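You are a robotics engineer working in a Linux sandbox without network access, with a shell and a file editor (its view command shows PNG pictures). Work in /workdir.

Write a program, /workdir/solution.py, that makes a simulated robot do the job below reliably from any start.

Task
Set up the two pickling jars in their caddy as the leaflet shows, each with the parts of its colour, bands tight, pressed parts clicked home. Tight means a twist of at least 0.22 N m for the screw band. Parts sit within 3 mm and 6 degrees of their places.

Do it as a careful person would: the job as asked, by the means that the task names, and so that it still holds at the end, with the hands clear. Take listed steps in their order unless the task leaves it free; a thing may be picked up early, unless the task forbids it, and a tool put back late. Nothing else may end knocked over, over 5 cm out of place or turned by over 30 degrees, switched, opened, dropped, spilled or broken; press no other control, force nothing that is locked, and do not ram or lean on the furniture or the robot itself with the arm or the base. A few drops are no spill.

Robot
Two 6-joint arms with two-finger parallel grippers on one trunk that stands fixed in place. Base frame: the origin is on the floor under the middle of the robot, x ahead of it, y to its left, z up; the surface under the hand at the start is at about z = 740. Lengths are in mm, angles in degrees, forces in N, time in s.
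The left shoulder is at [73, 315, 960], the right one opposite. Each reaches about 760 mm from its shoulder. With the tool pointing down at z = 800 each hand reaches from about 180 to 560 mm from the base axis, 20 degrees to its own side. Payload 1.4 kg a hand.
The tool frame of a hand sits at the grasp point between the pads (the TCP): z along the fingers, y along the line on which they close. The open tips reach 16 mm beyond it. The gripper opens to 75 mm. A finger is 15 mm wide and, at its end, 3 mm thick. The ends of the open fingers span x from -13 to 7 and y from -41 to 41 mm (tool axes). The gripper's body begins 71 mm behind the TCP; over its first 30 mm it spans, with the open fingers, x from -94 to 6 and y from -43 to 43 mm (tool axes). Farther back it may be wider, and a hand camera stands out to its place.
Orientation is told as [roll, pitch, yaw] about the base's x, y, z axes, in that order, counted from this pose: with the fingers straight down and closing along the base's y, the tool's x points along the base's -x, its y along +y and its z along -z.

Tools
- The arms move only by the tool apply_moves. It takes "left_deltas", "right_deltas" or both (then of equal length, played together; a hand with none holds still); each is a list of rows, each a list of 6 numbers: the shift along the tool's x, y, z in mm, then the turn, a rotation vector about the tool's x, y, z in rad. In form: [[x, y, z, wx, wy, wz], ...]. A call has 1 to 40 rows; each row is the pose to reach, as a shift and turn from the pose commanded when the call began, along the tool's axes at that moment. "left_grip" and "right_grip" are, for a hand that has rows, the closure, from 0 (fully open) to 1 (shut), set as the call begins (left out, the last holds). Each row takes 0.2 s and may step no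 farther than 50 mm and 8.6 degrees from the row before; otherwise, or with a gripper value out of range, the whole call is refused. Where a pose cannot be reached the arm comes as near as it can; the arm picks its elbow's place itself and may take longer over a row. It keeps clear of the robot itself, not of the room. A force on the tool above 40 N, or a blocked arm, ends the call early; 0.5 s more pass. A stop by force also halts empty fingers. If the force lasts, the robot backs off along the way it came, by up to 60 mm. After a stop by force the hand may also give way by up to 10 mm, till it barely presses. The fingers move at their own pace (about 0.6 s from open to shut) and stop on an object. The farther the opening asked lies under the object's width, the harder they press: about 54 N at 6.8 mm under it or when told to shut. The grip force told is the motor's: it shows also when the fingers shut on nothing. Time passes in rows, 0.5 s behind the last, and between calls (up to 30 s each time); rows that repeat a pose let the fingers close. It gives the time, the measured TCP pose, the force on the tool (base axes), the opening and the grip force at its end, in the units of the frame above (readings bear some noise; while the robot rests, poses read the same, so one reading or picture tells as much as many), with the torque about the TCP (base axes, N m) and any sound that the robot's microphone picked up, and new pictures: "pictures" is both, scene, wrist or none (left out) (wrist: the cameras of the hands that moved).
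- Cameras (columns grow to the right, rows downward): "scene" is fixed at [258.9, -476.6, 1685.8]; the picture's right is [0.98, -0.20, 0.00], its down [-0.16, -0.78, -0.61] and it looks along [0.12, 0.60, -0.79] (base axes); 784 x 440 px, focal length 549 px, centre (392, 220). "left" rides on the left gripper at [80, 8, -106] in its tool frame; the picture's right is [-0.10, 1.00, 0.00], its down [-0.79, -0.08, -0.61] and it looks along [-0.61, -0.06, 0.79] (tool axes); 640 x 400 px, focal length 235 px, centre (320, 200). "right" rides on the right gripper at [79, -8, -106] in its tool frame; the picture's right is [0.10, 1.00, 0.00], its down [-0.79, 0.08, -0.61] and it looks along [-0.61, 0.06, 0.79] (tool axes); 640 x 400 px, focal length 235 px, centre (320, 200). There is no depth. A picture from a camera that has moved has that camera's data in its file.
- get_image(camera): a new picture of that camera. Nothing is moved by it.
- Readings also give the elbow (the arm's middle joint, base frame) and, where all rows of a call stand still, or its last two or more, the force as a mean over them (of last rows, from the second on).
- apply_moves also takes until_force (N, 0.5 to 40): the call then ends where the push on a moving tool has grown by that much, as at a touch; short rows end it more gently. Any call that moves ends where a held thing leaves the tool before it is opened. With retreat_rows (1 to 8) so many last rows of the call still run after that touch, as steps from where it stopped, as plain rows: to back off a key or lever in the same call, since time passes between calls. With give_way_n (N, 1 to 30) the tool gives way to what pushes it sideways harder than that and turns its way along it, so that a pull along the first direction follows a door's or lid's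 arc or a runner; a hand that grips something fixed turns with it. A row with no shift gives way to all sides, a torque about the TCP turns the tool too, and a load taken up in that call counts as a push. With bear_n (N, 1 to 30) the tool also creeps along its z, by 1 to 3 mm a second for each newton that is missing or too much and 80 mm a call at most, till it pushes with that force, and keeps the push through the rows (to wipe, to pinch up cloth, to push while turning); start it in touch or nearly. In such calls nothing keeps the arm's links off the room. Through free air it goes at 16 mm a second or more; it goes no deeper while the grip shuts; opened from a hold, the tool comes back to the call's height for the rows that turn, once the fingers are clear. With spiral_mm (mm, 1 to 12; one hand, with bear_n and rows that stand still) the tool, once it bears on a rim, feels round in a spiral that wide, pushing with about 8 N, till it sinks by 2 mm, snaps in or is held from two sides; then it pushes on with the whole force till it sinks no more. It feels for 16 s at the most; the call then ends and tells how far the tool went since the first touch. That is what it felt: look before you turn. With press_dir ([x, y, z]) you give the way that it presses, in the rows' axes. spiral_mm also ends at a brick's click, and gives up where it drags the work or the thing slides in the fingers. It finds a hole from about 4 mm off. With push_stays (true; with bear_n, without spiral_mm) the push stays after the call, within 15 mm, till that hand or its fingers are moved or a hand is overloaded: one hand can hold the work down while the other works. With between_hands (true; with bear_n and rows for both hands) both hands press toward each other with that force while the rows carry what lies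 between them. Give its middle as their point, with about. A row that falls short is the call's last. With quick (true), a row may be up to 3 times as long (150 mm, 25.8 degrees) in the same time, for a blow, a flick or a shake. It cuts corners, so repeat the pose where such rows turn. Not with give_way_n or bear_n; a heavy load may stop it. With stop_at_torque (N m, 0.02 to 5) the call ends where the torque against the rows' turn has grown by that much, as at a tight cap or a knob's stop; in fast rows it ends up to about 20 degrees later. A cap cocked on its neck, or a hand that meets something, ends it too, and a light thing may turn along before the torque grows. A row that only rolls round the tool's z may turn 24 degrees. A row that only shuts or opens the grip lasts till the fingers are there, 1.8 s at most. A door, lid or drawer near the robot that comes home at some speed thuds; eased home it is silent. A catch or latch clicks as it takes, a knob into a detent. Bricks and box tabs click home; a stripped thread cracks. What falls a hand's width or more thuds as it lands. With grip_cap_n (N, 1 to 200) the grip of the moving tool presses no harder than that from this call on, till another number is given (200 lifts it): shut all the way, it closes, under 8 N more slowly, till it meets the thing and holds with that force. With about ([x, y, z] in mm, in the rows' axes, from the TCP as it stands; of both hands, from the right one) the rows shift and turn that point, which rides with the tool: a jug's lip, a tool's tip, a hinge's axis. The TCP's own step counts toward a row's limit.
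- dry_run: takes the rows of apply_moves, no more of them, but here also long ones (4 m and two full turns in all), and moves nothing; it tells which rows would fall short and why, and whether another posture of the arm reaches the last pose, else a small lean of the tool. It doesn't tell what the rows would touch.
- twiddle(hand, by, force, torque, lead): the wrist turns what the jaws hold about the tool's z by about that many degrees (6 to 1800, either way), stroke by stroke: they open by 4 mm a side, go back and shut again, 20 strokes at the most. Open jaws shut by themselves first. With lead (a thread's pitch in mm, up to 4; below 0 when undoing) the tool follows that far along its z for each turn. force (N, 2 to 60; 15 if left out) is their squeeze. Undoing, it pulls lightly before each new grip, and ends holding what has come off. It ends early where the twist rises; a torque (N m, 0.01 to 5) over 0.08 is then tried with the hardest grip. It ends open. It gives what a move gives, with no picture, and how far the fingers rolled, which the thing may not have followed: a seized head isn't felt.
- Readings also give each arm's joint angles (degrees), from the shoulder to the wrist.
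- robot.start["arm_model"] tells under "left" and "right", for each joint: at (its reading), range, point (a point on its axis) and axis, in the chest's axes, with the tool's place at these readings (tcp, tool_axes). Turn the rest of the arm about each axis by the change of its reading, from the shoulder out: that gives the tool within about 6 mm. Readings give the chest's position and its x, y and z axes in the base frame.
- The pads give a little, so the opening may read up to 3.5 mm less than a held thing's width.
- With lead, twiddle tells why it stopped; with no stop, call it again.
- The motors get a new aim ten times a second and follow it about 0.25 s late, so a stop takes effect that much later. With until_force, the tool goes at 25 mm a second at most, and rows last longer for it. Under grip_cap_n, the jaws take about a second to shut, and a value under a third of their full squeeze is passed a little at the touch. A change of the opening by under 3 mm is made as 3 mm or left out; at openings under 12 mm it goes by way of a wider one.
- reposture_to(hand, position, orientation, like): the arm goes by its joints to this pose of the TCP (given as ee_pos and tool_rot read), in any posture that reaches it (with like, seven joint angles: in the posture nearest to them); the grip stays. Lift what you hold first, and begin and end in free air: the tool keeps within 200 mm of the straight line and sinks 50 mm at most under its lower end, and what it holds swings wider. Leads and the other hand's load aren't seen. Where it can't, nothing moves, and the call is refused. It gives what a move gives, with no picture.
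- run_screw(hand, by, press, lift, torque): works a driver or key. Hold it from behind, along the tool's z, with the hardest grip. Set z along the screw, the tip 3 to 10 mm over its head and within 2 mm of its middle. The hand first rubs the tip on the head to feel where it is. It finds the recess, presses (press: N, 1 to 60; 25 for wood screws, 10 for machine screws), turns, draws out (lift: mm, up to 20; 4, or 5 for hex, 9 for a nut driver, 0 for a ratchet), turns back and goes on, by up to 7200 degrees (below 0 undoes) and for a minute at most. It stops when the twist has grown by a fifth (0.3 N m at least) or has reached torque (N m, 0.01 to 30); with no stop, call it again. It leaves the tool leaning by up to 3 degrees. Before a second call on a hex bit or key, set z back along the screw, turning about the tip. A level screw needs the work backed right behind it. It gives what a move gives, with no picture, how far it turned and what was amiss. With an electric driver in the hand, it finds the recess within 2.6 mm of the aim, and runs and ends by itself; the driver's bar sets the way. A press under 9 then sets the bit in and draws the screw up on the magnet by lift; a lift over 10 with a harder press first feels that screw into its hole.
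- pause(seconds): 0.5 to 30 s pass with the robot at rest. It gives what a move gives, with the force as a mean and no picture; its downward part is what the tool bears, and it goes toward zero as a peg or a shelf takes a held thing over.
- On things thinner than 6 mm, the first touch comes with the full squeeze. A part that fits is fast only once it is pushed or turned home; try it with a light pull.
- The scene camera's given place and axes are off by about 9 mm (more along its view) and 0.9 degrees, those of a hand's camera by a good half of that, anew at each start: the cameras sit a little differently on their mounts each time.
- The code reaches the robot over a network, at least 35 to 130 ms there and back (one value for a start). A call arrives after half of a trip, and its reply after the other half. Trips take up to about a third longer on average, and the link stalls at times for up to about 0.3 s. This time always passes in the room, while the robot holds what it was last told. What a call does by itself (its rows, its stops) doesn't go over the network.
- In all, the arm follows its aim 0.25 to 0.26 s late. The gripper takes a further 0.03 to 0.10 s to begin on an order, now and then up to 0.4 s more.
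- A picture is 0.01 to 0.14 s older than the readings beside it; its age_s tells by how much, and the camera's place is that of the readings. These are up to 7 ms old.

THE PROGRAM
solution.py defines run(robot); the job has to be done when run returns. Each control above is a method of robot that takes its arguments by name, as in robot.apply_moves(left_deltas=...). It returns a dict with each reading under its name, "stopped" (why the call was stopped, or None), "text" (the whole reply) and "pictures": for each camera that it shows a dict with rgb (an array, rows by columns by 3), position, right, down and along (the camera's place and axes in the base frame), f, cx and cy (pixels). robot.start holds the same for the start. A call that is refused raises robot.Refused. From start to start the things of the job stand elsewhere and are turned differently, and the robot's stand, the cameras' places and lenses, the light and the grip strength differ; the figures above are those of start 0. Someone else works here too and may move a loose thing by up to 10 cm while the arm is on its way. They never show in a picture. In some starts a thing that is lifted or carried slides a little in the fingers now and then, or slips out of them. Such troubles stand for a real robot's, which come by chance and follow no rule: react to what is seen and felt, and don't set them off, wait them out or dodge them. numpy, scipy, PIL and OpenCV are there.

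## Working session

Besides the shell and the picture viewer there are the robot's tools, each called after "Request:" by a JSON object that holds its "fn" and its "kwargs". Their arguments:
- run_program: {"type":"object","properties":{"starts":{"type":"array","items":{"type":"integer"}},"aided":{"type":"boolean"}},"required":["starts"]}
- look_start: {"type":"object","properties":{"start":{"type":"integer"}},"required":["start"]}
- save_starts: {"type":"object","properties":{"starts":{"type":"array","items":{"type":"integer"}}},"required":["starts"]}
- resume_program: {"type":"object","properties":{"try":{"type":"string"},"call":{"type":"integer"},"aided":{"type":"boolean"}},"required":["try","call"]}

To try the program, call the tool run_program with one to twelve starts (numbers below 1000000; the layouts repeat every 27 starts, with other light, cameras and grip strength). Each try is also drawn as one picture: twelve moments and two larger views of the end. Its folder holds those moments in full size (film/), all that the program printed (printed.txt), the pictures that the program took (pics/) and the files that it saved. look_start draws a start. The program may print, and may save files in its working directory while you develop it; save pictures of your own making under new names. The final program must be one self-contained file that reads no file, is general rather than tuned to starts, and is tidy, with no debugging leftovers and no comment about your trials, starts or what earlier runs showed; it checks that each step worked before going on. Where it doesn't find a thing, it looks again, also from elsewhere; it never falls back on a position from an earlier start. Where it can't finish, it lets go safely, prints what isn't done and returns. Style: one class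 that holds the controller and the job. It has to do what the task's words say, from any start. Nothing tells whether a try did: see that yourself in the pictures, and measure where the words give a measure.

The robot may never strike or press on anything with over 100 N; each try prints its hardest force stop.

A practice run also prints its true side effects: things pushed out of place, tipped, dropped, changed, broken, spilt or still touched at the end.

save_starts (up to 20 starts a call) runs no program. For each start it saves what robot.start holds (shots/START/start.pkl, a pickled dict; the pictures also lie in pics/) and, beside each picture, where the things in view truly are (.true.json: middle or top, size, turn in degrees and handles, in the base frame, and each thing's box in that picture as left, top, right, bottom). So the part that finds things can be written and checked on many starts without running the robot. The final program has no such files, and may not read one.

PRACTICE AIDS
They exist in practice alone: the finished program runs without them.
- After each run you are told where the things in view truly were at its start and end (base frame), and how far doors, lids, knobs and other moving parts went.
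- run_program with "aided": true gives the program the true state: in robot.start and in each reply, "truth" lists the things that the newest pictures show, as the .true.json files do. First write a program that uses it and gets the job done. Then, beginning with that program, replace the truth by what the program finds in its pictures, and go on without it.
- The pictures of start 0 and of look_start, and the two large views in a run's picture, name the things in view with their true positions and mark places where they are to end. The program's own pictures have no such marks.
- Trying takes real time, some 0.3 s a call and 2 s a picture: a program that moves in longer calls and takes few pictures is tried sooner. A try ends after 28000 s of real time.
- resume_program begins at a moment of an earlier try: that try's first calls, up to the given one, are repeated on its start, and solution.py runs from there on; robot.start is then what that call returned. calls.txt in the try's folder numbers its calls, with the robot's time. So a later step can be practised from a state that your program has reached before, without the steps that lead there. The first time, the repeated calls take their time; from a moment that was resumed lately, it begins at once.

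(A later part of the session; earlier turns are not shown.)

```bash
cd /workdir; sed -n 1,270p src/e_model.py
```

```text
# ---------------------------------------------------------------- the job

SIDES = ("left", "right")
COLOURS = ("purple", "orange")
STACK = ("jar", "weight", "lid", "band", "grommet", "airlock", "bell", "cap")
PICKLES = {"purple": "cabbage", "orange": "carrot"}
PLAIN = {"caddy": "brown", "weight": "white", "bell": "white", "band": "metal",
         "tamper": "wood", "holder": "wood", "block": "wood"}
MAP = np.stack(np.meshgrid(np.arange(100, 1200, 10.0), np.arange(-1000, 1000, 10.0), TABLE, indexing="ij"), -1)[:, :, 0]


# How a part is held: its width, the lowest height of the fingertips, the squeeze, its weight, the best lean of the
# fingers with its leeway, and the most roll, in degrees. Where it goes: on what and how high; how far above that place it
# meets the mouth, below which height it stays in when let go, and at which it is let go or rests under the given push.
# How it lies: the height of its widest section, and the tilts at which it can rest, the usual one first.
COLUMNS = "width floor squeeze weight lean leeway roll on height depth stays rest push waist tilts".split()
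PARTS = {kind: Record(**dict(zip(COLUMNS, row))) for kind, row in {
    "jar": (50, 91, 200, 3.8, -10, 25, 0, "caddy", 10, 24, 2.8, 0, 2, 50, (0,)),
    "weight": (13.6, 15, 30, 0.4, -20, 10, 10, "jar", 73.3, 29, 4.3, 1.5, 0, 5, (0, 90, 128)),
    "lid": (23.8, 9, 40, 0, -10, 25, 0, "jar", 97, 5, 2.8, 0, 6, 6, (0, 141, 180)),
    "band": (58, 2.5, 40, 0, -5, 20, 0, "jar", 92.3, 12, 9.2, 6.2, 4, 7, (0, 90, 180)),
    "grommet": (22, 9.5, 6, 0, -10, 20, 20, "lid", 10.5, 7.5, 3, 2, 6, 12.5, (0, 56, 90, 180)),
    "airlock": (33, 30, 30, 0, -10, 20, 0, "grommet", 2.5, 14.5, 11.5, 5, 0, 38, (90, 180)),
    "bell": (22, 24, 15, 0, -10, 25, 30, "airlock", 26, 34, 14.3, 11.5, 0, 17, (0, 90, 180)),
    "cap": (39, 2.5, 30, 0, -10, 20, 0, "airlock", 49, 11, 8, 1, 4, 6, (0, 90, 180)),
    "tamper": (22, 83, 30, 0.2, -20, 25, 0, "caddy", 10, 24, 2.8, 0, 2, 89, (0, 90))}.items()}
CLICKING = ("grommet", "airlock", "cap")
FASTENED = CLICKING + ("band",)
TIGHT = 0.4
RELAY, HOPELESS = 5, 60
INNER_VIEWS = [(280, 300, 950, -25, 3), (300, 110, 950, -5, 0), (450, 120, 980, -35, -20), (440, 310, 980, -5, -15)]
OUTER_VIEWS = [(470, 500, 980, 10, -18), (300, 500, 950, 35, 0)]


def ancestors(thing):
    return [thing] + ancestors(thing.parent) if hasattr(thing, "kind") else []


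def title(thing):
    return f"{thing.jar} {thing.kind}" if thing.jar else thing.kind


def tilt(pose):
    return np.degrees(np.arccos(np.clip(pose[2, 2], -1, 1)))


def pad_height(thing, pitch):
    """How high above a part's foot the pads take it: to fit it, or to set it upright."""
    part, tips = PARTS[thing.kind], 7 * (abs(np.cos(pitch)) + abs(np.sin(pitch)))
    if not thing.righting:
        return part.floor + tips
    return np.where(np.cos(pitch) > 0, np.maximum(part.waist, 2.5 + tips), np.minimum(part.waist, thing.form.height - 2.5 - tips))


def standing(yaw=0.0):
    return frame(R=spin(2, yaw))


def resting(kind, tilt, yaws):
    """Poses of a thing on the plane z = 0, its middle above the origin and its top tipped toward each yaw."""
    form, angle = SHAPES[kind], np.radians(tilt)
    height = max((s.r * np.sin(angle) + (form.height / 2 - s.z) * np.cos(angle)).max() for s in form.hull)
    return list(frame(height * UP, spin(2, np.asarray(yaws)) @ spin(1, angle)) @ frame(-form.middle))


def stances(kind, upset=False):
    """The poses in which a thing may lie on the table: as it is laid out or, after a fall, all."""
    turns, tilts = SHAPES[kind].turns, PARTS[kind].tilts[:None if upset else 1] if kind in PARTS else (0,)
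    return [pose for tilt in tilts for pose in resting(kind, tilt, np.radians(
        np.arange(0, 360 / turns, 7.5) if turns else np.arange(0, 360, 15 if tilt % 180 else 360)))]


class Mishap(Exception):
    """A move did not go as planned."""


class DeadEnd(Mishap):
    """Trying the same again would not help."""


class Pickler:
    """The controller and the job."""

    def __init__(self, robot):
        self.robot = robot
        self.covariance = np.zeros((0, 0))
        self.nodes, self.chance = [], np.random.default_rng(0)
        self.arms = [self.new_arm(side, robot.start) for side in SIDES]
        self.things = [self.new_thing(kind, colour) for kind in STACK for colour in COLOURS]
        self.caddy, self.tamper, self.holder = (self.new_thing(kind) for kind in ("caddy", "tamper", "holder"))
        self.things += [self.caddy, self.tamper, self.holder, self.new_thing("block"), self.new_thing("block")]
        self.stand_tamper()
        self.leaflet, self.active, self.order = None, self.arms[0], []
        self.table = np.zeros(MAP.shape[:2], bool)
        self.table_edges = np.zeros((0, 3))

    # ------------------------------------------------------------ the model and its filter

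    def new_slot(self, covariance):
        size = len(self.covariance)
        self.covariance = np.pad(self.covariance, (0, len(covariance)))
        self.covariance[size:, size:] = covariance
        return slice(size, size + len(covariance))

    def new_node(self, parent, local, covariance, **rest):
        slot = self.new_slot(covariance)
        self.nodes.append(Record(parent=parent, local=local, slot=slot, loose=np.zeros((6, 6)), **rest))
        return self.nodes[-1]

    def new_thing(self, kind, colour=None):
        shade = PICKLES[colour] if kind == "jar" else PLAIN.get(kind, colour)
        return self.new_node(None, frame(), np.zeros((6, 6)), kind=kind, jar=colour, shade=shade, form=SHAPES[kind],
                             known=False, sought=False, upset=False, seen=None, misses=0, snags=0, fast=False, done=False,
                             righting=False, width=0, faces=np.zeros(4))

    def new_arm(self, side, start):
        geometry = arm_geometry(start["arm_model"][side], np.round(start["chest position"]))
        foot = geometry.points[0]
        base = self.new_node(None, frame(foot), doubt((15, 6, 6), (0.4, 0.8, 0.01)))
        arm = Record(side=side, geometry=geometry, base=base, errors=np.zeros(JOINT_DOUBT.shape), held=None,
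                     slot=self.new_slot(np.diag(JOINT_DOUBT.ravel() ** 2)), slack=np.zeros(6), load=np.zeros(3),
                     outward=np.sign(foot[1]), opening=start[side + "_gripper_width"], bias=np.zeros(6), out=False,
                     green=np.array([0.0, -0.18, 4.7]), shut=False, goal=np.zeros(6), shunned=[])
        arm.q = arm.command = self.joints_read(arm, start)
        arm.present = arm.q, arm.slack
        picture = start["pictures"][side]
        axes = Rotation.from_matrix(np.c_[picture["right"], picture["down"], picture["along"]]).as_matrix()
        mount = inverse(tool_at(geometry, arm.q)) @ frame(picture["position"], axes)
        arm.camera = self.new_node(arm, mount, doubt(5, 0.5))
        arm.fingers = self.new_node(arm, frame(), np.zeros((6, 6)), kind="fingers", form=SHAPES["fingers"], shade="dark")
        return arm

    @staticmethod
    def joints_read(arm, reply):
        """The joint readings, sharpened by the finer reading of the tool's position."""
        q = arm.geometry.sign * (np.radians(reply[arm.side + "_joint angles"])[JOINTS] - REST)
        poses = links(arm.geometry, q)
        rates = np.cross(joint_axes(poses), poses[6, :3, 3] - poses[:6, :3, 3])
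        return q + rates @ np.linalg.solve(rates.T @ rates + 2e4 * np.eye(3), reply[arm.side + "_ee_pos"] - poses[6, :3, 3])

    def locate(self, node):
        """A node's pose in the base frame, and how the filter's state moves it. An arm stands for its tool."""
        if node is None:
            return np.eye(4), np.zeros((6, len(self.covariance)))
        if hasattr(node, "geometry"):
            T, rates = self.locate(node.base)
            terms = error_terms(node.geometry, node.q, node.load, node.slack)
            poses = T @ frame(-node.geometry.points[0]) @ links(node.geometry, node.q + (terms * node.errors).sum(0))
            axes = joint_axes(poses)
            screws = np.c_[np.cross(poses[:6, :3, 3], axes), axes].T
            rates[:, node.slot] = (screws[:, None] * terms).reshape(6, -1)
            return poses[6], rates
        T, rates = self.locate(node.parent)
        T = T @ node.local
        rates[:, node.slot] = adjoint(T)
        return T, rates

    def pose(self, node):
        if node is None or hasattr(node, "geometry"):
            return self.locate(node)[0]
        return self.pose(node.parent) @ node.local

    def middle(self, thing):
        return apply(self.pose(thing), thing.form.middle[None])[0]

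    def relative(self, origin, node):
        (A, origin_rates), (B, rates) = self.locate(origin), self.locate(node)
        return inverse(A) @ B, adjoint(inverse(B)) @ (rates - origin_rates)

    def attach(self, thing, parent, local, covariance, loose=np.zeros((6, 6))):
        """Starts a thing's estimate anew, at a pose in its parent's frame; loose is how it may shift unnoticed."""
        thing.parent, thing.local, thing.loose, thing.known, thing.misses = parent, local, loose, True, 0
        self.covariance[thing.slot], self.covariance[:, thing.slot] = 0, 0
        self.covariance[thing.slot, thing.slot] = covariance

    def stand_tamper(self):
        self.attach(self.tamper, self.holder, frame(HOLDER_FLOOR * UP), doubt((0.7, 0.7, 0.3), (1.5, 1.5, 0)))
        self.tamper.known, self.tamper.upset = self.holder.known, False

    def put_on_table(self, thing, pose, shift, turn):
        axes = np.kron(np.eye(2), pose[:3, :3])
        turns = bool(thing.form.turns or abs(pose[2, 2]) < 0.95)
        self.attach(thing, None, pose, axes.T @ doubt((shift, shift, 0.1), (0.1, 0.1, turn * turns)) @ axes,
                    axes.T @ doubt((3, 3, 0), (0, 0, turns * min(200 / thing.form.radius, 8))) @ axes)

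    def assume(self, arm, q, slack):
        """Takes a new posture; the drift of the joints fades with the way gone."""
        keep = np.exp(-abs(q - arm.q).sum() / np.radians(25) - 0.03)
        drift = np.arange(6, 12) + arm.slot.start
        arm.q, arm.slack = q, slack
        arm.errors[1] *= keep
        self.covariance[drift] *= keep
        self.covariance[:, drift] *= keep
        self.covariance[drift, drift] += (1 - keep ** 2) * JOINT_DOUBT[1] ** 2

    def correct(self, origin, node, fitted):
        """The iterated update of the filter by a pose that was fitted to a picture."""
        H, b, total = fitted.H, fitted.b, np.zeros(len(self.covariance))
        for _ in range(3):
            A, rates = self.relative(origin, node)
            gain = self.covariance @ rates.T @ np.linalg.inv(np.eye(6) + H @ rates @ self.covariance @ rates.T)
            change = gain @ (b - H @ (pose_to_step(inverse(fitted.A) @ A) - rates @ total)) - total
            total += change
            steps = step_to_pose(np.array([change[other.slot] for other in self.nodes]))
            for other, step in zip(self.nodes, steps):
                other.local = other.local @ step
            for arm in self.arms:
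                arm.errors += change[arm.slot].reshape(JOINT_DOUBT.shape)
            if abs(change).max() < 0.5:
                break
        self.covariance -= gain @ H @ rates @ self.covariance
        self.covariance = (self.covariance + self.covariance.T) / 2

    # ------------------------------------------------------------ seeing

    def new_view(self, arm, picture):
        view = Record(arm=arm, q=arm.q, slack=arm.slack, opening=arm.opening, rgb=picture["rgb"], f=picture["f"],
                      centre=np.array([picture["cx"], picture["cy"]]) - 0.5, mask=np.zeros(picture["rgb"].shape[:2], bool))
        view.mask = gripper_mask(view, inverse(arm.camera.local), view.opening)
        arm.green = develop(view, arm.green)
        return view

    def recall(self, view):
        """Puts the arm of the model where it stood for a picture, and gives the camera's pose."""
        if view.arm.q is not view.q:
            self.assume(view.arm, view.q, view.slack)
        return self.pose(view.arm.camera)

    def visible(self, view, thing, points, A, absent=None):
        """Which points of a thing neither the gripper nor any known thing hides, but for the absent one."""
        P = apply(A, points)
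        if thing.kind == "fingers":
            return in_sight(view, P, False) & (points[:, 2] > -45)
        at_tool = apply(view.arm.camera.local, P)
        between = (abs(at_tool[:, 1]) < view.opening / 2 + 1) & (length(at_tool) < 60)
        seen = in_sight(view, P, ~between)
        camera = self.pose(view.arm.camera)
        for other in self.things:
            if other.known and other is not absent and seen.any():
                B = inverse(A) if other is thing else inverse(self.pose(other)) @ camera
                seen[seen] = ~hidden(other.form, apply(B, P[seen]), B[:3, 3])
        return seen

    def backdrop(self, view, thing):
        """Points, in the camera's frame, on the edges of what a part belongs on, and how clearly each of them shows."""
        places, marks = [], []
        for other in ancestors(self.seat_of(thing)[0])[:2]:
            A = self.relative(view.arm.camera, other)[0]
            points, tangents = edges(view, other.form, A)
            uv, normal, _ = pixel_rates(view, A, points, tangents)
            offsets, clear = edge_steps(view, uv, normal, 1.5)
            seen = self.visible(view, other, points, A, thing)
            places.append(apply(A, points[seen]))
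            marks.append((clear * (abs(offsets) < 0.8))[seen])
        return np.vstack(places), np.concatenate(marks)

    def observe(self, view, thing, start=None, thorough=False):
        """Fits a thing to a picture and learns from it. True if it's there, False if not, None if out of sight."""
        expected, rates = self.relative(view.arm.camera, thing)
        spread, loose = rates @ self.covariance @ rates.T, thing.loose * (4 if thorough else 1)
        start = expected if start is None else start
        trials = [(start, spread, False), (start, spread, True)] + [(start, spread + loose, True)] * bool(loose.any())
        if thorough:
            steps = self.chance.multivariate_normal(np.zeros(6), spread + loose, 16, check_valid="ignore")
            trials += [(A, spread + loose, True) for A in start @ step_to_pose(steps)]
        best, mistakable = None, thing.shade in COLOURS and thing.parent and not (thing.done or thing.fast)
        backdrop, marks = self.backdrop(view, thing) if mistakable else (None, None)
        for A, covariance, coarse in trials:
            fitted = fit(view, thing.form, thing.shade, A, expected, covariance,
```

```bash
cd /workdir; sed -n 271,500p src/e_model.py
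```

```text
                         lambda points, A: self.visible(view, thing, points, A), coarse)
            if fitted and mistakable:
                behind = hidden(thing.form, apply(inverse(fitted.A), backdrop), inverse(fitted.A)[:3, 3])
                fitted.merit -= 2 * max(marks[behind].sum() / (behind.sum() + 6) - 0.3, 0)
            margin = 0.03 if covariance is spread or not thing.parent else 0.14
            if fitted and (not best or fitted.merit > best.merit + margin and (fitted.count > 40 or covariance is spread)):
                best = fitted
            if best and best.merit > 0.45 + 0.1 * thorough:
                break
        thing.fitted = best
        if not best or best.merit < (0.4 if thing.kind == "fingers" else -0.08 if thing.parent in self.arms else 0):
            return False if best else None
        if misfit(best, expected, spread) > 25:
            self.covariance[thing.slot, thing.slot] += loose
        self.correct(view.arm.camera, thing, best)
        if thing.kind == "jar":
            self.read_label(view, thing)
        return True

    def observe_all(self, view):
        """Fits the things that appear large enough, the largest first, and notes which were seen."""
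        camera = self.recall(view)
        for thing in self.things:
            thing.seen, thing.size = None, thing.form.bound * view.f / length(self.pose(thing)[:3, 3] - camera[:3, 3])
        for thing in sorted(self.things, key=lambda thing: -thing.size):
            if thing.known and thing.size > 7 and not (thing.done and thing.kind in ("weight", "bell")):
                thing.seen = self.observe(view, thing)

    def read_label(self, view, jar):
        """Gathers for each face of a jar how surely it shows the label, a band lighter than the strips beside it."""
        A = self.relative(view.arm.camera, jar)[0]
        spots = LABEL + np.array([[[x, 0, z] for x in np.linspace(-16, 16, 13)] for z in (-16, -8, 8, 16)])
        for face in range(4):
            eye = inverse(A @ standing(face * np.pi / 2))[:3, 3] - LABEL
            points = spots @ spin(2, face * np.pi / 2).T
            seen = self.visible(view, jar, points.reshape(-1, 3), A).reshape(4, -1).all(0)
            if -eye[1] > 0.3 * length(eye) and seen.sum() > 3:
                light = np.log(sample(view.rgb, project(view, apply(A, points[:, seen])))[..., 1:] + 4).mean(-1)
                contrast = min(np.median(light[1] - light[0]), np.median(light[2] - light[3]))
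                jar.faces[face] = np.clip(jar.faces[face] + np.clip(contrast / 0.15 - 1.3, -1, 1) * seen.mean(), -4, 4)

    def face_label(self, jar):
        """Turns a jar's frame to its likeliest label, and tells whether that is sure."""
        best = jar.faces.argmax()
        turn = adjoint(standing(best * np.pi / 2))
        jar.local, jar.faces = jar.local @ standing(best * np.pi / 2), np.roll(jar.faces, -best)
        jar.loose = turn.T @ jar.loose @ turn
        self.covariance[jar.slot] = turn.T @ self.covariance[jar.slot]
        self.covariance[:, jar.slot] = self.covariance[:, jar.slot] @ turn
        return jar.faces[0] - jar.faces[1:].max() > 1.4

    def covered(self, view, camera, shade):
        """The pixels taken by the gripper, by known things, and by surroundings that may look like this shade."""
        image = np.zeros(view.mask.shape, np.uint8)
        for thing in self.things:
            if thing.known:
                image |= silhouette(view, patches(thing.form.hull), inverse(camera) @ self.pose(thing))
        if shade in ("white", "metal", "wood"):
            image |= silhouette(view, [(np.vstack([LEAFLET, LEAFLET * [1, 1, 0]]), 1)], inverse(camera) @ self.leaflet)
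        if shade in ("white", "metal"):
            image |= self.on_table(on_plane(view, camera, np.dstack(np.indices(image.shape)[::-1]), TABLE)) < 0
        return grown(image, 2) | view.mask

    def find_caddy(self, views):
        """Finds the caddy in pictures of cameras that may still be far off, and sets those right by it."""
        caddy, found = self.caddy, []
        for view in views:
            found += sightings(view, self.recall(view), caddy.form, caddy.shade, stances("caddy"), view.mask)
        found = sorted((s for s in found if s.overlap > 0.65), key=lambda s: -s.overlap * s.shown ** 2)
        for s in found:
            s.pose = inverse(s.camera) @ s.pose
        for s in found:
            pose = self.recall(s.view) @ s.pose
            ways = [s.pose, s.pose @ standing(np.pi)]
            if not caddy.known:
                votes = [sum(sample(tint(s.view, colour), project(s.view, apply(A, np.array(list(product(
                    x + np.arange(-20, 21, 5), TAG_Y + np.arange(-20, 21, 4), [34])))))[None]).mean()
                    * (colour == "purple") for colour, x in POCKETS.items()) for A in ways]
                if max(votes) > 25:
                    start = ways[np.argmax(votes)]
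                    pose = self.recall(s.view) @ start
                    self.put_on_table(caddy, frame([*pose[:2, 3], TABLE], spin(2, heading(pose[:3, 0]))), 40, 10)
                    caddy.known = bool(self.observe(s.view, caddy, start))
            elif length(pose[:2, 3] - caddy.local[:2, 3]) < 90:
                self.observe(s.view, caddy, ways[int(pose[:3, 0] @ caddy.local[:3, 0] < 0)])

    def map_table(self, views):
        """Marks where the table was seen, and takes the outline of that."""
        for view in views:
            P = apply(inverse(self.recall(view)), MAP)
            green = sample(tint(view, "table"), project(view, P)) > 200
            self.table |= green & in_sight(view, P) & (length(P) < 1000)
        solid_part = cv2.morphologyEx(np.uint8(self.table), cv2.MORPH_OPEN, np.ones((5, 5), np.uint8))
        _, labels, boxes, _ = cv2.connectedComponentsWithStats(solid_part)
        if len(boxes) > 1:
            cells = np.float32(MAP[labels == 1 + boxes[1:, 4].argmax()][:, :2])
            box = cv2.boxPoints(cv2.minAreaRect(cells)).astype(float)
            middles = (box + np.roll(box, 1, axis=0)) / 2
            normals = (middles - box.mean(0)) / length(middles - box.mean(0))[:, None]
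            self.table_edges = np.c_[normals, (normals * middles).sum(1)]

    def on_table(self, points):
        """How far points lie inside the table's outline."""
        return (self.table_edges[:, 2] - points[..., :2] @ self.table_edges[:, :2].T).min(-1)

    def find_leaflet(self, views):
        """Searches the pose at which the leaflet's margin is white, with no white just beyond it."""
        across, up = LEAFLET[0] - LEAFLET[1], LEAFLET[2] - LEAFLET[1]

        def border(inset):
            u, v = np.array([(a, b) for a, b in product(np.linspace(0, 1, 9), np.linspace(0, 1, 5))
                             if a in (0, 1) or b == 0]).T[:, :, None]
            return (LEAFLET[1] + u * across + v * up
                    + inset * ((1 - 2 * u) * across / length(across) + (1 - 2 * v) * up / length(up)))

        cameras = [inverse(self.recall(view)) for view in views]
        best, spans = np.array([750, self.pose(self.caddy)[1, 3], 0]), np.array([300, 360, 0.6])
        for count, gap in ((25, 30), (9, 14), (9, 8), (9, 5)):
            grid = best + spans * np.array(list(product(np.linspace(-1, 1, count), repeat=3)))
            poses = frame(np.c_[grid[:, :2], np.full(len(grid), TABLE)], spin(2, grid[:, 2]))
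            score = np.zeros(len(grid))
            for sign in (1, -1):
                points = apply(poses, border(sign * gap)).astype(np.float32)
                for view, camera in zip(views, cameras):
                    P = apply(camera.astype(np.float32), points)
                    score += sign * (in_sight(view, P) * (sample(tint(view, "white"), project(view, P)) - 100)).sum(1)
            best, spans = grid[score.argmax()], spans * 3 / (count - 1)
        self.leaflet = poses[score.argmax()]

    def find(self, wanted, views):
        """Looks for things on the table; each goes to the spot at which most pictures show its shape."""
        groups = {(thing.kind, thing.shade, thing.upset): [] for thing in wanted}
        for view in views:
            camera = self.recall(view)
            covers = {shade: self.covered(view, camera, shade) for shade in {thing.shade for thing in wanted}}
            for (kind, shade, upset), found in groups.items():
                form = SHAPES["stand" if kind == "holder" and self.tamper.parent is self.holder else kind]
                found += sightings(view, camera, form, shade, stances(kind, upset), covers[shade])
        choices = []
        for key, found in groups.items():
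            for s in found:
                s.spot = apply(s.pose, SHAPES[key[0]].middle[None])[0]
                s.worth = (s.overlap - 0.3) ** 2 * s.shown * min(s.area / 200, 1)
            choices += [(s.overlap > 0.6, sum(t.worth for t in found if length(t.spot - s.spot) < 15) + s.worth, key, s)
                        for s in found if (s.overlap > 0.6 or key[0] == "airlock") and self.on_table(s.spot) > 0]
        for *_, key, s in sorted(choices, key=lambda choice: choice[:2], reverse=True):
            thing = next((t for t in wanted if not t.known and (t.kind, t.shade, t.upset) == key), None)
            room = self.room(np.vstack([s.spot, apply(s.pose, corners(SHAPES[key[0]]))]), [t for t in self.things if t.known])
            if (thing and room[0] > 6 and room.min() > -4
                    and self.covered(s.view, self.recall(s.view), None)[s.pixels].mean() < 0.4):
                before, thing.faces = thing.local if thing.local[2, 3] else s.pose, np.zeros(4)
                if thing is self.caddy and s.pose[:3, 0] @ before[:3, 0] < 0:
                    s.pose = s.pose @ standing(np.pi)
                self.put_on_table(thing, s.pose, 5, 8)
                if self.observe(s.view, thing, inverse(s.camera) @ s.pose):
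                    self.mark(thing, True)
                else:
                    thing.known, thing.local = False, before

    def room(self, points, things, within=90.0):
        """The distance of points from the nearest of these things, up to a limit."""
        result = np.full(points.shape[:-1], within)
        for thing in things:
            T = self.pose(thing)
            near = length(points - apply(T, thing.form.middle[None])[0]) < thing.form.bound + within
            if near.any():
                result[near] = np.minimum(result[near], distance(thing.form, apply(inverse(T), points[near])))
        return result

    def missing(self):
        return [thing for thing in self.things if not thing.known and thing.parent is None]

    def mark(self, thing, known):
        """Notes a thing as found or as lost, with all that sits on it."""
        for other in self.things:
            if thing in ancestors(other):
                other.known, other.sought = known, False

    def lose(self, thing):
        """Notes that a part has fallen, somewhere below the place where it was."""
        self.put_on_table(thing, frame([*self.middle(thing)[:2], TABLE]), 5, 5)
        thing.known, thing.sought, thing.upset, thing.fast = False, False, True, False

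    def confirm(self, view, thing):
        """Searches a picture thoroughly for a thing that it didn't show at once; gives it up after repeated misses."""
        if thing.known and thing.seen is False:
            thing.seen = self.observe(view, thing, thorough=True)
            thing.misses = 0 if thing.seen else thing.misses + 1
            if thing.misses > 2 and thing.parent is None:
                self.mark(thing, False)
            elif thing.misses > 2 and thing.parent not in self.arms and not (thing.fast or thing.done):
                self.lose(thing)
        return thing.known and thing.seen is not False

    def follow_changes(self, view):
        """Gives up the places of things that a picture doesn't show there, and looks for all that is missing."""
        camera = self.recall(view)
        for thing in self.things:
            if thing.seen:
                thing.misses = 0
            elif thing.seen is False and thing.parent is None and thing.fitted.count > 30:
                place = (silhouette(view, thing.form.tinted, inverse(camera) @ thing.local) > 0) & ~view.mask
                bare = place.sum() > 40 and tint(view, "table")[place].mean() > 150
                thing.misses += 3 if bare else thing.size > 25 and thing.fitted.coloured < 0.4
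                self.mark(thing, thing.misses < 3)
        if self.missing():
            self.find(self.missing(), [view])

    def make_sense(self, views):
        """Builds the model from the pictures of the survey."""
        for view in views:
            self.observe(view, view.arm.fingers, thorough=True)
        for view in views:
            view.mask = gripper_mask(view, inverse(view.arm.camera.local), view.opening)
        self.find_caddy(views)
        if not self.caddy.known:
            return
        self.map_table(views)
        self.find_leaflet(views)
        for coloured in (False, False, True, True):
            wanted = [thing for thing in self.missing() if coloured or thing.shade not in COLOURS]
            if wanted:
                self.find(wanted, views)
                for view in views:
                    self.observe_all(view)
        self.table[:] = False
        self.map_table(views)
        self.find_leaflet(views)
```

```bash
cd /workdir/dev; cat lab.py; cat ed.py; cat sum.sh; cat wrapper.py; cat t16.py; grep -n "def resync" -A14 exp2.py; cat t9.py
```

```text
"""Development wrapper: logs, keeps pictures with overlays, pickles the state for resume_program."""
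import os
os.environ['OMP_NUM_THREADS']=os.environ['OPENBLAS_NUM_THREADS']='1'
import sys, pickle, time, traceback, zlib
sys.path.insert(0,'/workdir/dev')
from show import *
class Counter:
    def __init__(s,robot,n=0): s.r=robot; s.n=n; s.start=robot.start; s.Refused=robot.Refused; s.last=None; s.t=0
    def __getattr__(s,name):
        f=getattr(s.r,name)
        def g(**kw):
            s.n+=1; rep=f(**kw); s.last=rep; s.t=rep.get("t",s.t)
            extra=[l for l in rep['text'].split('\n') if not l.startswith(('t:','left_','right_','chest','left joints','right joints','stops so far'))]
            if extra and name!='get_image': log(f'   [{s.n}]',' | '.join(extra)[:300])
            return rep
        return g
def log(*a):
    with open('log.txt','a') as f: print(*a,file=f)
def name(t): return f"{(t.jar or '')[:1]}.{t.kind}"
def off(c,t):
    T=c.offset(t); return f"{T[:3,3].round(1)} tilt {np.degrees(np.arccos(min(T[2,2],1))):.1f}"
def traced(fn):
    def g(s,*a,**k):
        n=s.robot.n; r=getattr(Pickler,fn)(s,*a,**k); arm=s.active
        if fn!='settle' or s.verbose>1: log(f'  {fn} [{n}-{s.robot.n}]',*[x for x in a if isinstance(x,(int,float))],'off '+off(s,arm.held) if arm.held and length(s.offset(arm.held)[:3,3])<70 else '','F',arm.force.round(1),'Mz',arm.moment[2],'w',arm.opening,*([r] if isinstance(r,(bool,np.bool_)) else []))
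        return r
    return g
class Lab(Pickler):
    verbose=1; only_early=False
    def state(s):
        r=s.robot; s.robot=None; s.calls=r.n; F=[t.form for t in s.things]
        for t in s.things: t.form=None
        b=pickle.dumps(s); s.robot=r
        for t,f in zip(s.things,F): t.form=f
        return b
    def save(s,tag): open(f'state_{s.robot.n}.pkl','wb').write(s.state()); log(f'== {tag} at call {s.robot.n} t {s.robot.t} real {time.time()%1e5:.0f}')
    @staticmethod
    def thaw(b):
        s=pickle.loads(b)
        for t in s.things: t.form=SHAPES[t.kind]
        for a in s.arms: a.fingers.form=SHAPES['fingers']
        if not hasattr(s,"chance"): s.chance=np.random.default_rng(0)
        if not hasattr(s,"order"): s.order=[]
        for t in s.things:
            for k,v in dict(upset=False,snags=0,righting=False,width=PARTS[t.kind].width if t.kind in PARTS else 0).items(): t.__dict__.setdefault(k,v)
        for a in s.arms:
            a.geometry.limits[2,0]=np.radians(-71)
            for k,v in dict(shut=False,goal=np.zeros(6),shunned=[]).items(): a.__dict__.setdefault(k,v)
        return s
    @staticmethod
    def load(run,n,robot):
        s=Lab.thaw(open(glob.glob(f'/workdir/runs/{run}/state_{n}.pkl')[0],'rb').read()); s.robot=Counter(robot,s.calls); return s
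    def new_view(s,arm,picture):
        if s.robot is not None and hasattr(s.robot,'n'):
            pic=dict(picture); pic['rgb']=cv2.imencode('.png',pic['rgb'])[1]
            pickle.dump((zlib.compress(s.state(),1),arm.side,pic),open(f'look_{s.robot.n}.pkl','wb'))
        return super().new_view(arm,picture)
    def look(s,arm):
        was=[t.known for t in s.things]; v=super().look(arm); n=s.robot.n
        tcp=s.pose(arm)[:3,3]; near=[t for t in s.things if t.seen is False or t.seen and length(apply(s.pose(t),t.form.middle[None])[0]-tcp)<90]
        log(f'   look {n}:',*[f"{name(t)}{'' if t.seen else '!'}({t.fitted.count},{t.fitted.coloured:.2f},{t.fitted.support:.2f})" for t in near if t.fitted], *(['off',off(s,arm.held)] if arm.held and length(s.offset(arm.held)[:3,3])<70 else []),
            *[f"{'FOUND' if t.known else 'LOST'} {name(t)} {s.pose(t)[:3,3].round()}" for t,w in zip(s.things,was) if t.known!=w])
        return v
    def glide(s,arm,goal,*a,**k):
        rep=super().glide(arm,goal,*a,**k); T=s.pose(arm)
        if s.verbose>1: log(f'    glide {s.robot.n} miss',T[:3,3]-goal[:3,3],np.degrees(length(pose_to_step(inverse(T)@goal)[3:])).round(1),'F',arm.force)
        return rep
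    def plan(s,thing,away=False):
        t=time.process_time(); leg=super().plan(thing,away); T=s.pose(thing)@leg.grasp
        f=lambda T:f"{T[:3,3].round()} yaw {np.degrees(heading(T[:3,1]))-90:.0f} lean {np.degrees(np.arctan2(T[2,0],-T[2,2])):.0f}"
        if not getattr(s,'quiet',0): log(f' plan {name(thing)} {leg.arm.side} cost {leg.cost:.1f} {f(T) if not leg.arm.held else "held"} -> {"RELAY" if leg.spot is not None else "seat"} {f(leg.tool)} ({time.process_time()-t:.1f}s)')
        return leg
    def plan_drag(s,thing):
        b=super().plan_drag(thing)
        if np.isfinite(b.cost): T=s.pose(thing)@b.touch; log(' drag',name(thing),s.middle(thing).round(),b.arm.side,b.cost.round(1),b.shift.round(),'z',T[:3,2],'x',T[:3,0])
        return b
    def survey(s):
        if s.caddy.known: return
        super().survey(); log('survey missing',[name(t) for t in s.missing()],'table',s.table_edges[:,2],*[f'{name(t)}{s.pose(t)[:2,3].round()}' for t in s.things],[t.faces.round(1) for t in s.things[:2]])
    def handle(s,thing,early=False):
        if not (early and any(t.done for t in s.things)) and (early or not s.only_early): super().handle(thing,early)
    def barred(s,thing):
        q=getattr(s,'quiet',0); s.quiet=True; r=super().barred(thing); s.quiet=q
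        if r: log('BARRED',name(thing))
        return r
    def identify(s,thing):
        super().identify(thing); log(f'IDENTIFIED [{s.robot.n}]',name(thing),s.middle(thing).round(),'tilt',tilt(thing.local).round(),'yaw',np.degrees(heading(thing.local[:3,2])).round())
    def steps(s):
        if s.order: return [s.order[i:i+2] for i in range(0,len(s.order),2)]
        return super().steps()
    def advance(s,thing,away=False):
        s.save(name(thing))
        try: return super().advance(thing,away)
        except Mishap as e: log(f'MISHAP [{s.robot.n}] {name(thing)}: {e}',[f.name for f in traceback.extract_tb(e.__traceback__)][2:]); raise
    def pin(s,thing): log(f' DONE {name(thing)} {off(s,thing)}',thing.faces.round(1) if thing.kind=='jar' else ''); super().pin(thing)
    def inspect(s,point,*a): log('  inspect',point.round()); return super().inspect(point,*a)
    def get(s,kind,jar=None): return next(t for t in s.things if t.kind==kind and t.jar==jar)
    def work(s):
        super().work(); s.save('end'); log('cpu',time.process_time())
    for fn in ('bear','press','tight','tighten','leave','close_on','insert','set_down','recover','settle','drag'): locals()[fn]=traced(fn)
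def replay(run,n):
    b,side,pic=pickle.load(open(glob.glob(f'/workdir/runs/{run}/look_{n}.pkl')[0],'rb')); c=Lab.thaw(zlib.decompress(b)); pic['rgb']=cv2.imdecode(pic['rgb'],1)
    arm=c.arms[SIDES.index(side)]; v=c.new_view(arm,pic); return c,arm,v
def sub(f,a,b,n=1):
    s=open(f'/workdir/src/{f}.py').read(); assert s.count(a)>=1,(f,a); assert n==0 or s.count(a)==n,(f,a,s.count(a)); open(f'/workdir/src/{f}.py','w').write(s.replace(a,b))
def between(f,a,b,new):
    s=open(f'/workdir/src/{f}.py').read(); i=s.index(a); j=s.index(b,i+1) if b else len(s); open(f'/workdir/src/{f}.py','w').write(s[:i]+new+s[j:])
#!/bin/sh
# sum.sh RUN : mishaps and oddities of each start
for d in /workdir/runs/$1_start*; do echo "#### $(basename $d) $(tail -2 $d/log.txt | tr '\n' ' ') | $(tail -1 $d/printed.txt)"; grep -E 'MISHAP|LOST|FOUND|out of reach|stopped|survey missing \[.[^]]|heard.*(thud|crack)' $d/log.txt | sed -E 's/^ +look ([0-9]+):.*((LOST|FOUND).*)/  look \1 \2/; s/ table \[.*//; s/; the commanded pose is now the measured one//' | cut -c1-${2:-170} | head -${3:-25}; done
import sys; sys.path.insert(0,'/workdir/dev')
from lab import *
def run(robot): Lab(Counter(robot)).work()
from lab import *
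import sys,re
def score(c,v,parts):
    tot=n=0
    for t in parts:
        A=c.relative(v.arm.camera,t)[0]; P,T=edges(v,t.form,A); s=c.visible(v,t,P,A)
        if s.sum()<3: continue
        uv,normal,_=pixel_rates(v,A,P[s],T[s]); o,cl=edge_steps(v,uv,normal,1.5); tot+=(cl*(abs(o)<.8)).sum(); n+=s.sum()
    return tot/max(n,1),n
rng=np.random.default_rng(0)
for run in sys.argv[1:]:
    L=open(f'/workdir/runs/{run}/log.txt').read(); last=None
    for n,line in re.findall(r'look (\d+):(.* off .*)',L):
        z=float(re.search(r'off \[\s*\S+\s+\S+\s+(\S+?)\s*\]',line).group(1))
        c,arm,v=replay(run,n); h=arm.held
        if h.kind in('jar','tamper') or abs(z-PARTS[h.kind].depth-3.5)>3 or last==name(h): continue
        last=name(h); c.observe_all(v); sup=c.seat_of(h)[0]; jar=ancestors(sup)[-2]
        parts=[t for t in c.things if jar in ancestors(t) and t.kind not in('weight','bell')]
        s0,N=score(c,v,parts); o0=c.offset(h)[:3,3]
        c.covariance[jar.slot,jar.slot]+=doubt((2,2,1),(0,0,1)); base=c.state() if 0 else None
        keep=jar.local.copy(); best=(-1,None)
        for k in range(60):
            jar.local=keep@step_to_pose(np.r_[rng.normal(0,[1.6,1.6,1])*(k>0),0,0,0]); s=score(c,v,parts)[0]
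            if s>best[0]: best=(s,jar.local)
        jar.local=best[1]
        for t in sorted(parts,key=lambda t:t.kind!='band')*2: c.observe(v,t)
        s1=score(c,v,parts)[0]; d=c.offset(h)[:3,3]-o0; cam=inverse(c.pose(sup))@c.pose(arm.camera); u=-cam[:2,3]/length(cam[:2,3])
        print(run[-2:],n,name(h).ljust(10),'n',N,'support %.2f -> %.2f'%(s0,s1),'change along %.1f across %.1f z %.1f'%(d[:2]@u,np.cross(np.r_[u,0],d)[2],d[2]),flush=True)
2:def resync(c,a,q):
3-    T=tool_at(a.geometry,q); rep=c.robot.last
4-    rep=c.robot.reposture_to(hand=a.side,position=T[:3,3].tolist(),orientation=Rotation.from_matrix(T[:3,:3]@DOWN).as_euler('xyz',degrees=True).tolist(),like=list(rep[a.side+'_joint angles']))
5-    a.command=q; c.take(rep)
6-JUMP=np.radians([0.06,0.22,0.18,0.15,0.15,0.15])
7-def nudge(c,a,goal,point,k,sub=True,zero=True):
8-    poses=c.true_links(a,a.q); tool,axes=poses[6],joint_axes(poses); P=(tool@point)[:3]
9-    W=np.array([1,1,.5,45,45,20])
10-    rates=np.c_[np.cross(axes,P-poses[:6,:3,3]),axes].T*W[:,None]
11-    err=np.r_[((goal-tool)@point)[:3],tool[:3,:3]@pose_to_step(inverse(tool)@goal)[3:]]*W
12-    best=None
13-    for use in (product((0,1),repeat=6) if sub else [(1,)*6]):
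14-        use=np.array(use)
15-        if not use.any(): continue
16-        dq=np.linalg.lstsq(rates*use,err,rcond=1e-4)[0]*use
from lab import *
import sys
c=Lab.thaw(open(f'/workdir/runs/{sys.argv[1]}/state_{sys.argv[2]}.pkl','rb').read())
for arm in c.arms:
    T=c.pose(arm); balls=c.balls(arm)
    print(arm.side,arm.out,T[:3,3].round(),'lean',lean(T).round(),'q',np.degrees(arm.q).round(),'margin',np.degrees(joint_margin(arm.geometry,arm.q)).round(1),'clear',c.clearance(arm,arm.q,balls).round(1),'alone',c.clearance(arm,arm.q,balls,alone=True).round(1),'trunk',trunk_gap(arm.geometry,arm.q,balls).round(1))
    P=np.concatenate([apply(T,balls[:,:3]),arm_balls(c.true_links(arm,arm.q))]); r=np.r_[balls[:,3],ARM_RADII]
    print('  table',(P[:,2]-TABLE-r).min().round(1),[(name(t),g.round(1)) for t in c.things for g in [(c.room(P,[t])-r).min()] if g<25])
    print(np.degrees(arm.geometry.limits).round().tolist())
    pitch=0.;goal=c.joints_to(arm,hand_pose((235, 400 * arm.outward, 985), 0.5 * arm.outward, pitch))
    try: print(len(c.route(arm,goal)))
    except Mishap as e: print(e)
```

```bash
cd /workdir; cat src/c_vision.py
```

```text
# ---------------------------------------------------------------- pictures

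# How far a pixel is of a colour, from its log red/green, log blue/green and log brightness,
# each counted from that of the table.
TINTS = {
    "table": lambda r, b, l: ramp(r, 0.06, 0.03) * ramp(b, 0.15, 0.08),
    "purple": lambda r, b, l: ramp(np.minimum(r, b), 0.1, 0.4),
    "orange": lambda r, b, l: ramp(np.minimum(r - 0.1, -b), 0.15, 0.45),
    "carrot": lambda r, b, l: ramp(r, 0.15, 0.35) * ramp(b, -0.05, -0.2),
    "cabbage": lambda r, b, l: ramp(r, 0.1, 0.3) * ramp(b, -0.05, 0.1),
    "brown": lambda r, b, l: ramp(r, 0.25, 0.45),
    "wood": lambda r, b, l: ramp(r, 0.1, 0.22) * ramp(r, 0.55, 0.45) * ramp(b, -0.1, -0.22),
    "white": lambda r, b, l: ramp(r, 0.02, 0.06) * ramp(r, 0.38, 0.3) * ramp(b, -0.19, -0.11) * ramp(l, -0.7, -0.4),
    "dark": lambda r, b, l: ramp(l, -0.6, -1.0) * ramp(r, 0.0, 0.05) * ramp(r, 0.4, 0.3),
    "metal": lambda r, b, l: ramp(r, 0.03, 0.11) * ramp(r, 0.45, 0.35) * ramp(abs(b), 0.3, 0.2),
}


def develop(view, green):
    """Gives a view its colour ratios, counted from the table's colour nearby; returns the table's mean colour."""
    logs = np.log(cv2.GaussianBlur(view.rgb.astype(np.float32), (0, 0), 0.7) + 4)
    ratios = np.dstack([logs[..., 0] - logs[..., 1], logs[..., 2] - logs[..., 1], logs.mean(2)])
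    lit = ~view.mask & (view.rgb[..., 1] > 24)
    greenest = min(np.percentile(ratios[..., 0] + ~lit, 3), green[0] + 0.05)
    table = lit & (ratios[..., 0] < greenest + 0.05) & (abs(ratios[..., 1] - green[1]) < 0.2)
    if table.sum() > 4000:
        green = np.median(ratios[table], axis=0)
    ratios -= green
    for _ in range(5):
        table = lit & (ratios[..., 0] < 0.035) & (abs(ratios[..., 1]) < 0.2)
        small = cv2.resize(np.dstack([ratios * table[..., None], table]).astype(np.float32), None,
                           fx=0.125, fy=0.125, interpolation=cv2.INTER_AREA)
        small = cv2.GaussianBlur(small, (0, 0), 2.5)
        ratios -= cv2.resize(small[..., :3] / (small[..., 3:] + 0.1), table.shape[::-1])
    view.ratios, view.tints = ratios.astype(np.float16), {}
    return green


def tint(view, colour):
    if colour not in view.tints:
        share = TINTS[colour](*np.moveaxis(view.ratios.astype(np.float32), 2, 0))
        view.tints[colour] = np.uint8(255 * share)
    return view.tints[colour]


def project(view, P):
    return P[..., :2] / np.maximum(P[..., 2:], 5) * view.f + view.centre


def sample(image, uv):
    """Interpolated values at pixels given as rows x columns x 2; zero outside the image."""
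    return cv2.remap(image, uv.astype(np.float32), None, cv2.INTER_LINEAR).astype(np.float32)


def in_sight(view, P, masked=True):
    """Which points, given in the camera's frame, lie in the picture and not behind the gripper."""
    uv = project(view, P)
    size = np.array(view.mask.shape[::-1])
    column, row = np.moveaxis(np.clip(uv, 0, size - 1).astype(int), -1, 0)
    return (P[..., 2] > 20) & ((uv > 4) & (uv < size - 5)).all(-1) & ~(view.mask[row, column] & masked)


def silhouette(view, pieces, A):
    """The pixels that convex pieces cover when their pose in the camera's frame is A."""
    image = np.zeros(view.mask.shape, np.uint8)
    for points, value in pieces:
        P = apply(A, points)
        if P[:, 2].max() > 20:
            uv = np.clip(project(view, P), -2000, 2000)
            outward = uv - uv.mean(0)
            hull = cv2.convexHull(np.int32(16 * uv - 8 * outward / (length(outward)[:, None] + 0.5)))
            cv2.fillConvexPoly(image, hull, value, shift=4)
    return image


def grown(image, pixels):
    return cv2.dilate(np.uint8(image), np.ones((2 * pixels + 1,) * 2, np.uint8)) > 0


def gripper_mask(view, tool, opening):
    """The pixels that the gripper covers when its pose in the camera's frame is tool."""
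    body = np.array(list(product((7, -94), (-45, 45), (-62, -100))) + list(product((-15,), (-35, 35), (-150,))))
    return grown(silhouette(view, finger_patches(opening) + [(body, 1)], tool), 3)


def pixel_rates(view, A, points, tangents):
    """Pixels and normals of outline points, and how far along the normals a step of the pose moves them."""
    P = apply(A, points)
    uv = project(view, P)
    along = project(view, P + 0.1 * tangents @ A[:3, :3].T) - uv
    normal = along[:, ::-1] * [1, -1] / (length(along)[:, None] + 1e-9)
    rate = np.c_[normal, -(normal * P[:, :2]).sum(1) / P[:, 2]] * view.f / P[:, 2:] @ A[:3, :3]
    return uv, normal, np.c_[rate, np.cross(points, rate)]


def colour_steps(share, uv, inward, reach):
    """Offsets along inward to where a colour begins, and how clearly it does."""
    offsets = np.arange(-reach, reach + 0.1, 0.5)
    profile = sample(share, uv[:, None] + np.arange(-reach - 3, reach + 3.1, 0.5)[:, None] * inward[:, None]) / 255
    total = np.cumsum(profile, axis=1)
    rise = (total[:, 12:] - 2 * total[:, 6:-6] + total[:, :-12]) / 6
    best = (rise * np.exp(-0.5 * (offsets / reach) ** 2)).argmax(1)
    return offsets[best] + 0.25, ramp(rise[np.arange(len(best)), best], 0.15, 0.6)


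def edge_steps(view, uv, normal, reach):
    """Offsets along normal to the nearest edge, and how clear it is."""
    offsets = np.arange(-reach - 1.5, reach + 1.6, 0.5)
    line = uv[:, None] + offsets[:, None] * normal[:, None]
    along = (normal[:, ::-1] * [1, -1])[:, None]
    profile = np.sqrt(sum(sample(view.rgb, line + k * along) for k in (-1, 0, 1)) / 3 + 2)
    slope = profile[:, 4:] + profile[:, 3:-1] - profile[:, 1:-3] - profile[:, :-4]
    grey = slope.mean(-1, keepdims=True)
    strength = np.sqrt(grey[..., 0] ** 2 + 4 * ((slope - grey) ** 2).mean(-1)) / 2
    before, here, after, offsets = strength[:, :-2], strength[:, 1:-1], strength[:, 2:], offsets[3:-3]
    score = ((here >= before) & (here >= after)) * np.minimum(here, 1.5) * np.exp(-0.5 * (offsets / (0.6 * reach)) ** 2)
    best = np.arange(len(uv)), score.argmax(1)
    fine = (before - after)[best] / np.minimum((before - 2 * here + after)[best], -1e-6) / 4
    return offsets[best[1]] + np.clip(fine, -0.25, 0.25), (score[best] > 0) * ramp(here[best], 0.25, 0.85)


def sides(view, pieces, A, points, tangents):
    """For outline points, the sign of the normal that leads into the silhouette; zero off its border."""
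    uv, normal, _ = pixel_rates(view, A, points, tangents)
    cover = sample(255 * silhouette(view, pieces, A), uv[:, None] + [[1.5], [-1.5]] * normal[:, None])
    return np.round((cover[:, 0] - cover[:, 1]) / 255)


def edges(view, form, A):
    """Points and tangents of the edges that a shape may show; glass shows its silhouette alone."""
    eye = inverse(A)[:3, 3]
    spacing = 3.5 * length(eye - form.middle) / view.f
    points, tangents = outline(form.solids, form.lines, eye, spacing)
    if form.glass:
        more, along = outline(form.glass, [], eye, spacing)
        border = sides(view, patches(form.glass), A, more, along) != 0
        return np.vstack([points, more[border]]), np.vstack([tangents, along[border]])
    return points, tangents


def fit(view, form, colour, A, expected, covariance, visible, coarse=True):
    """Fits a shape to the picture, from the pose A on and held toward the expected one.

    A coarse fit goes by the colour first, and is left out where the nearest edges would do as well.
    Gives the pose, the quadratic form of its fit there, the share of the outline that lies on
    edges and the share that has the right colour inside; None if too little of it is in sight.
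    """
    points = np.vstack([piece for piece, _ in form.tinted])[::7]
    points = points[in_sight(view, apply(A, points), False)]
    if len(points) == 0:
        return None
    rates = pixel_rates(view, A, points, np.cross(points - form.middle, inverse(A)[:3, 3]) / 1e4)[2]
    reach = min(3 * np.sqrt((rates @ covariance * rates).sum(1).mean()), 16) * coarse
    if coarse and reach < 3:
        return None
    reaches = [round(r) for r in (reach, reach * 0.6, reach * 0.35, 3.0) if 3 <= r <= reach] + [2.0, 1.5, 1.5]
    for turn, reach in enumerate(reaches):
        if turn == 0 or reach == 2:
            points, tangents = edges(view, form, A)
            seen = visible(points, A)
            if seen.sum() < 12:
                return None
            points, tangents = points[seen], tangents[seen]
            side = sides(view, form.tinted, A, points, tangents) * (points[:, 2] > form.clear_above)
        uv, normal, rates = pixel_rates(view, A, points, tangents)
        if reach > 2:
            offsets, clear = colour_steps(tint(view, colour), uv, side[:, None] * normal, reach)
            offsets = offsets * side
        else:
            offsets, clear = edge_steps(view, uv, normal, reach)
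        done, step = pose_to_step(inverse(expected) @ A), np.zeros(6)
        for scale in (reach, reach / 2, reach / 3):
            weight = clear / (1 + ((offsets - rates @ step) / scale) ** 2) / (0.4 * reach) ** 2
            H, b = rates.T * weight @ rates, rates.T @ (weight * offsets)
            step = covariance @ np.linalg.solve(np.eye(6) + H @ covariance, b + H @ done) - done
        A = A @ step_to_pose(step)
    inner = (uv + 2 * side[:, None] * normal)[side != 0]
    coloured, bare = (sample(tint(view, c), inner[None]).mean() / 255 for c in (colour, "table")) if len(inner) > 5 else (1, 0)
    support = np.mean(clear * (abs(offsets - rates @ step) < 0.8))
    damping = np.linalg.inv(np.eye(6) + H @ doubt(0.1 + length(A[:3, 3]) / 1200, 0.3 + 20 / form.bound))
    return Record(A=A, H=damping @ H, b=damping @ (b - H @ step), count=len(points), coloured=coloured,
                  support=support, merit=support - 0.35 - 0.6 * max(0.5 - max(coloured, 0.35 * (1 - bare)), 0))


def misfit(fitted, expected, covariance):
    """How unlikely a fit is, in squared spreads, for a pose that was expected with this covariance."""
    offset = pose_to_step(inverse(fitted.A) @ expected)
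    pull = fitted.b - fitted.H @ offset
    cost = offset @ fitted.H @ offset - 2 * fitted.b @ offset
    return cost - pull @ covariance @ np.linalg.solve(np.eye(6) + fitted.H @ covariance, pull)


def on_plane(view, camera, uv, height):
    way = (uv - view.centre) / view.f @ camera[:3, :2].T + camera[:3, 2]
    return camera[:3, 3] + way * (height - camera[2, 3]) / np.minimum(way[..., 2:], -1e-3)


def sightings(view, camera, form, colour, stances, ignored):
    """Poses on the table at which a shape, in one of its stances, covers a patch of its colour."""
    patches = np.uint8((tint(view, colour) > 127) & ~ignored)
    count, labels, boxes, centres = cv2.connectedComponentsWithStats(patches)
    found = []
    for label in range(1, count):
        left, top, width, height, area = boxes[label]
        height_of_middle = TABLE + apply(stances[0], form.middle[None])[0, 2]
        spot = on_plane(view, camera, centres[label], height_of_middle)
        size = 2 * form.bound * view.f / max(apply(inverse(camera), spot[None])[0, 2], 20)
        if area < 25 or length(spot - camera[:3, 3]) > 750 or not 0.3 * size < np.hypot(width, height) < 2.4 * size:
            continue
        corner = np.maximum([left, top] - np.int32(size / 2), 0)
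        window = np.s_[corner[1]:top + height + int(size / 2), corner[0]:left + width + int(size / 2)]
        part = Record(f=view.f, centre=view.centre - corner, mask=ignored[window])
        patch, tried = labels[window] == label, []
        if tint(view, "table")[window][grown(patch, 5) & ~grown(patch, 2)].mean() < 60:
            continue
        for stance in stances:
            place = spot * [1, 1, 0] + TABLE * UP
            for _ in range(3):
                pose = frame(place) @ stance
                whole = silhouette(part, form.tinted, inverse(camera) @ pose) > 0
                cover = whole & ~part.mask
                if not cover.any():
                    break
                middle = np.argwhere(cover).mean(0)[::-1]
                place = place + spot - on_plane(part, camera, middle, height_of_middle)
            else:
                hit = (cover & patch).sum()
                overlap = hit / (cover.sum() + area - hit)
                framed = in_sight(view, apply(inverse(camera) @ pose, corners(form)), False)
                shown = cover.sum() / whole.sum() * framed.mean()
                tried.append(Record(view=view, camera=camera, pose=pose, overlap=overlap, shown=shown, area=area))
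        best = max(tried, key=lambda t: t.overlap, default=None)
        if best and best.overlap > 0.3 and best.shown > 0.5:
            best.pixels = np.nonzero(labels == label)
            found.append(best)
    return found
```

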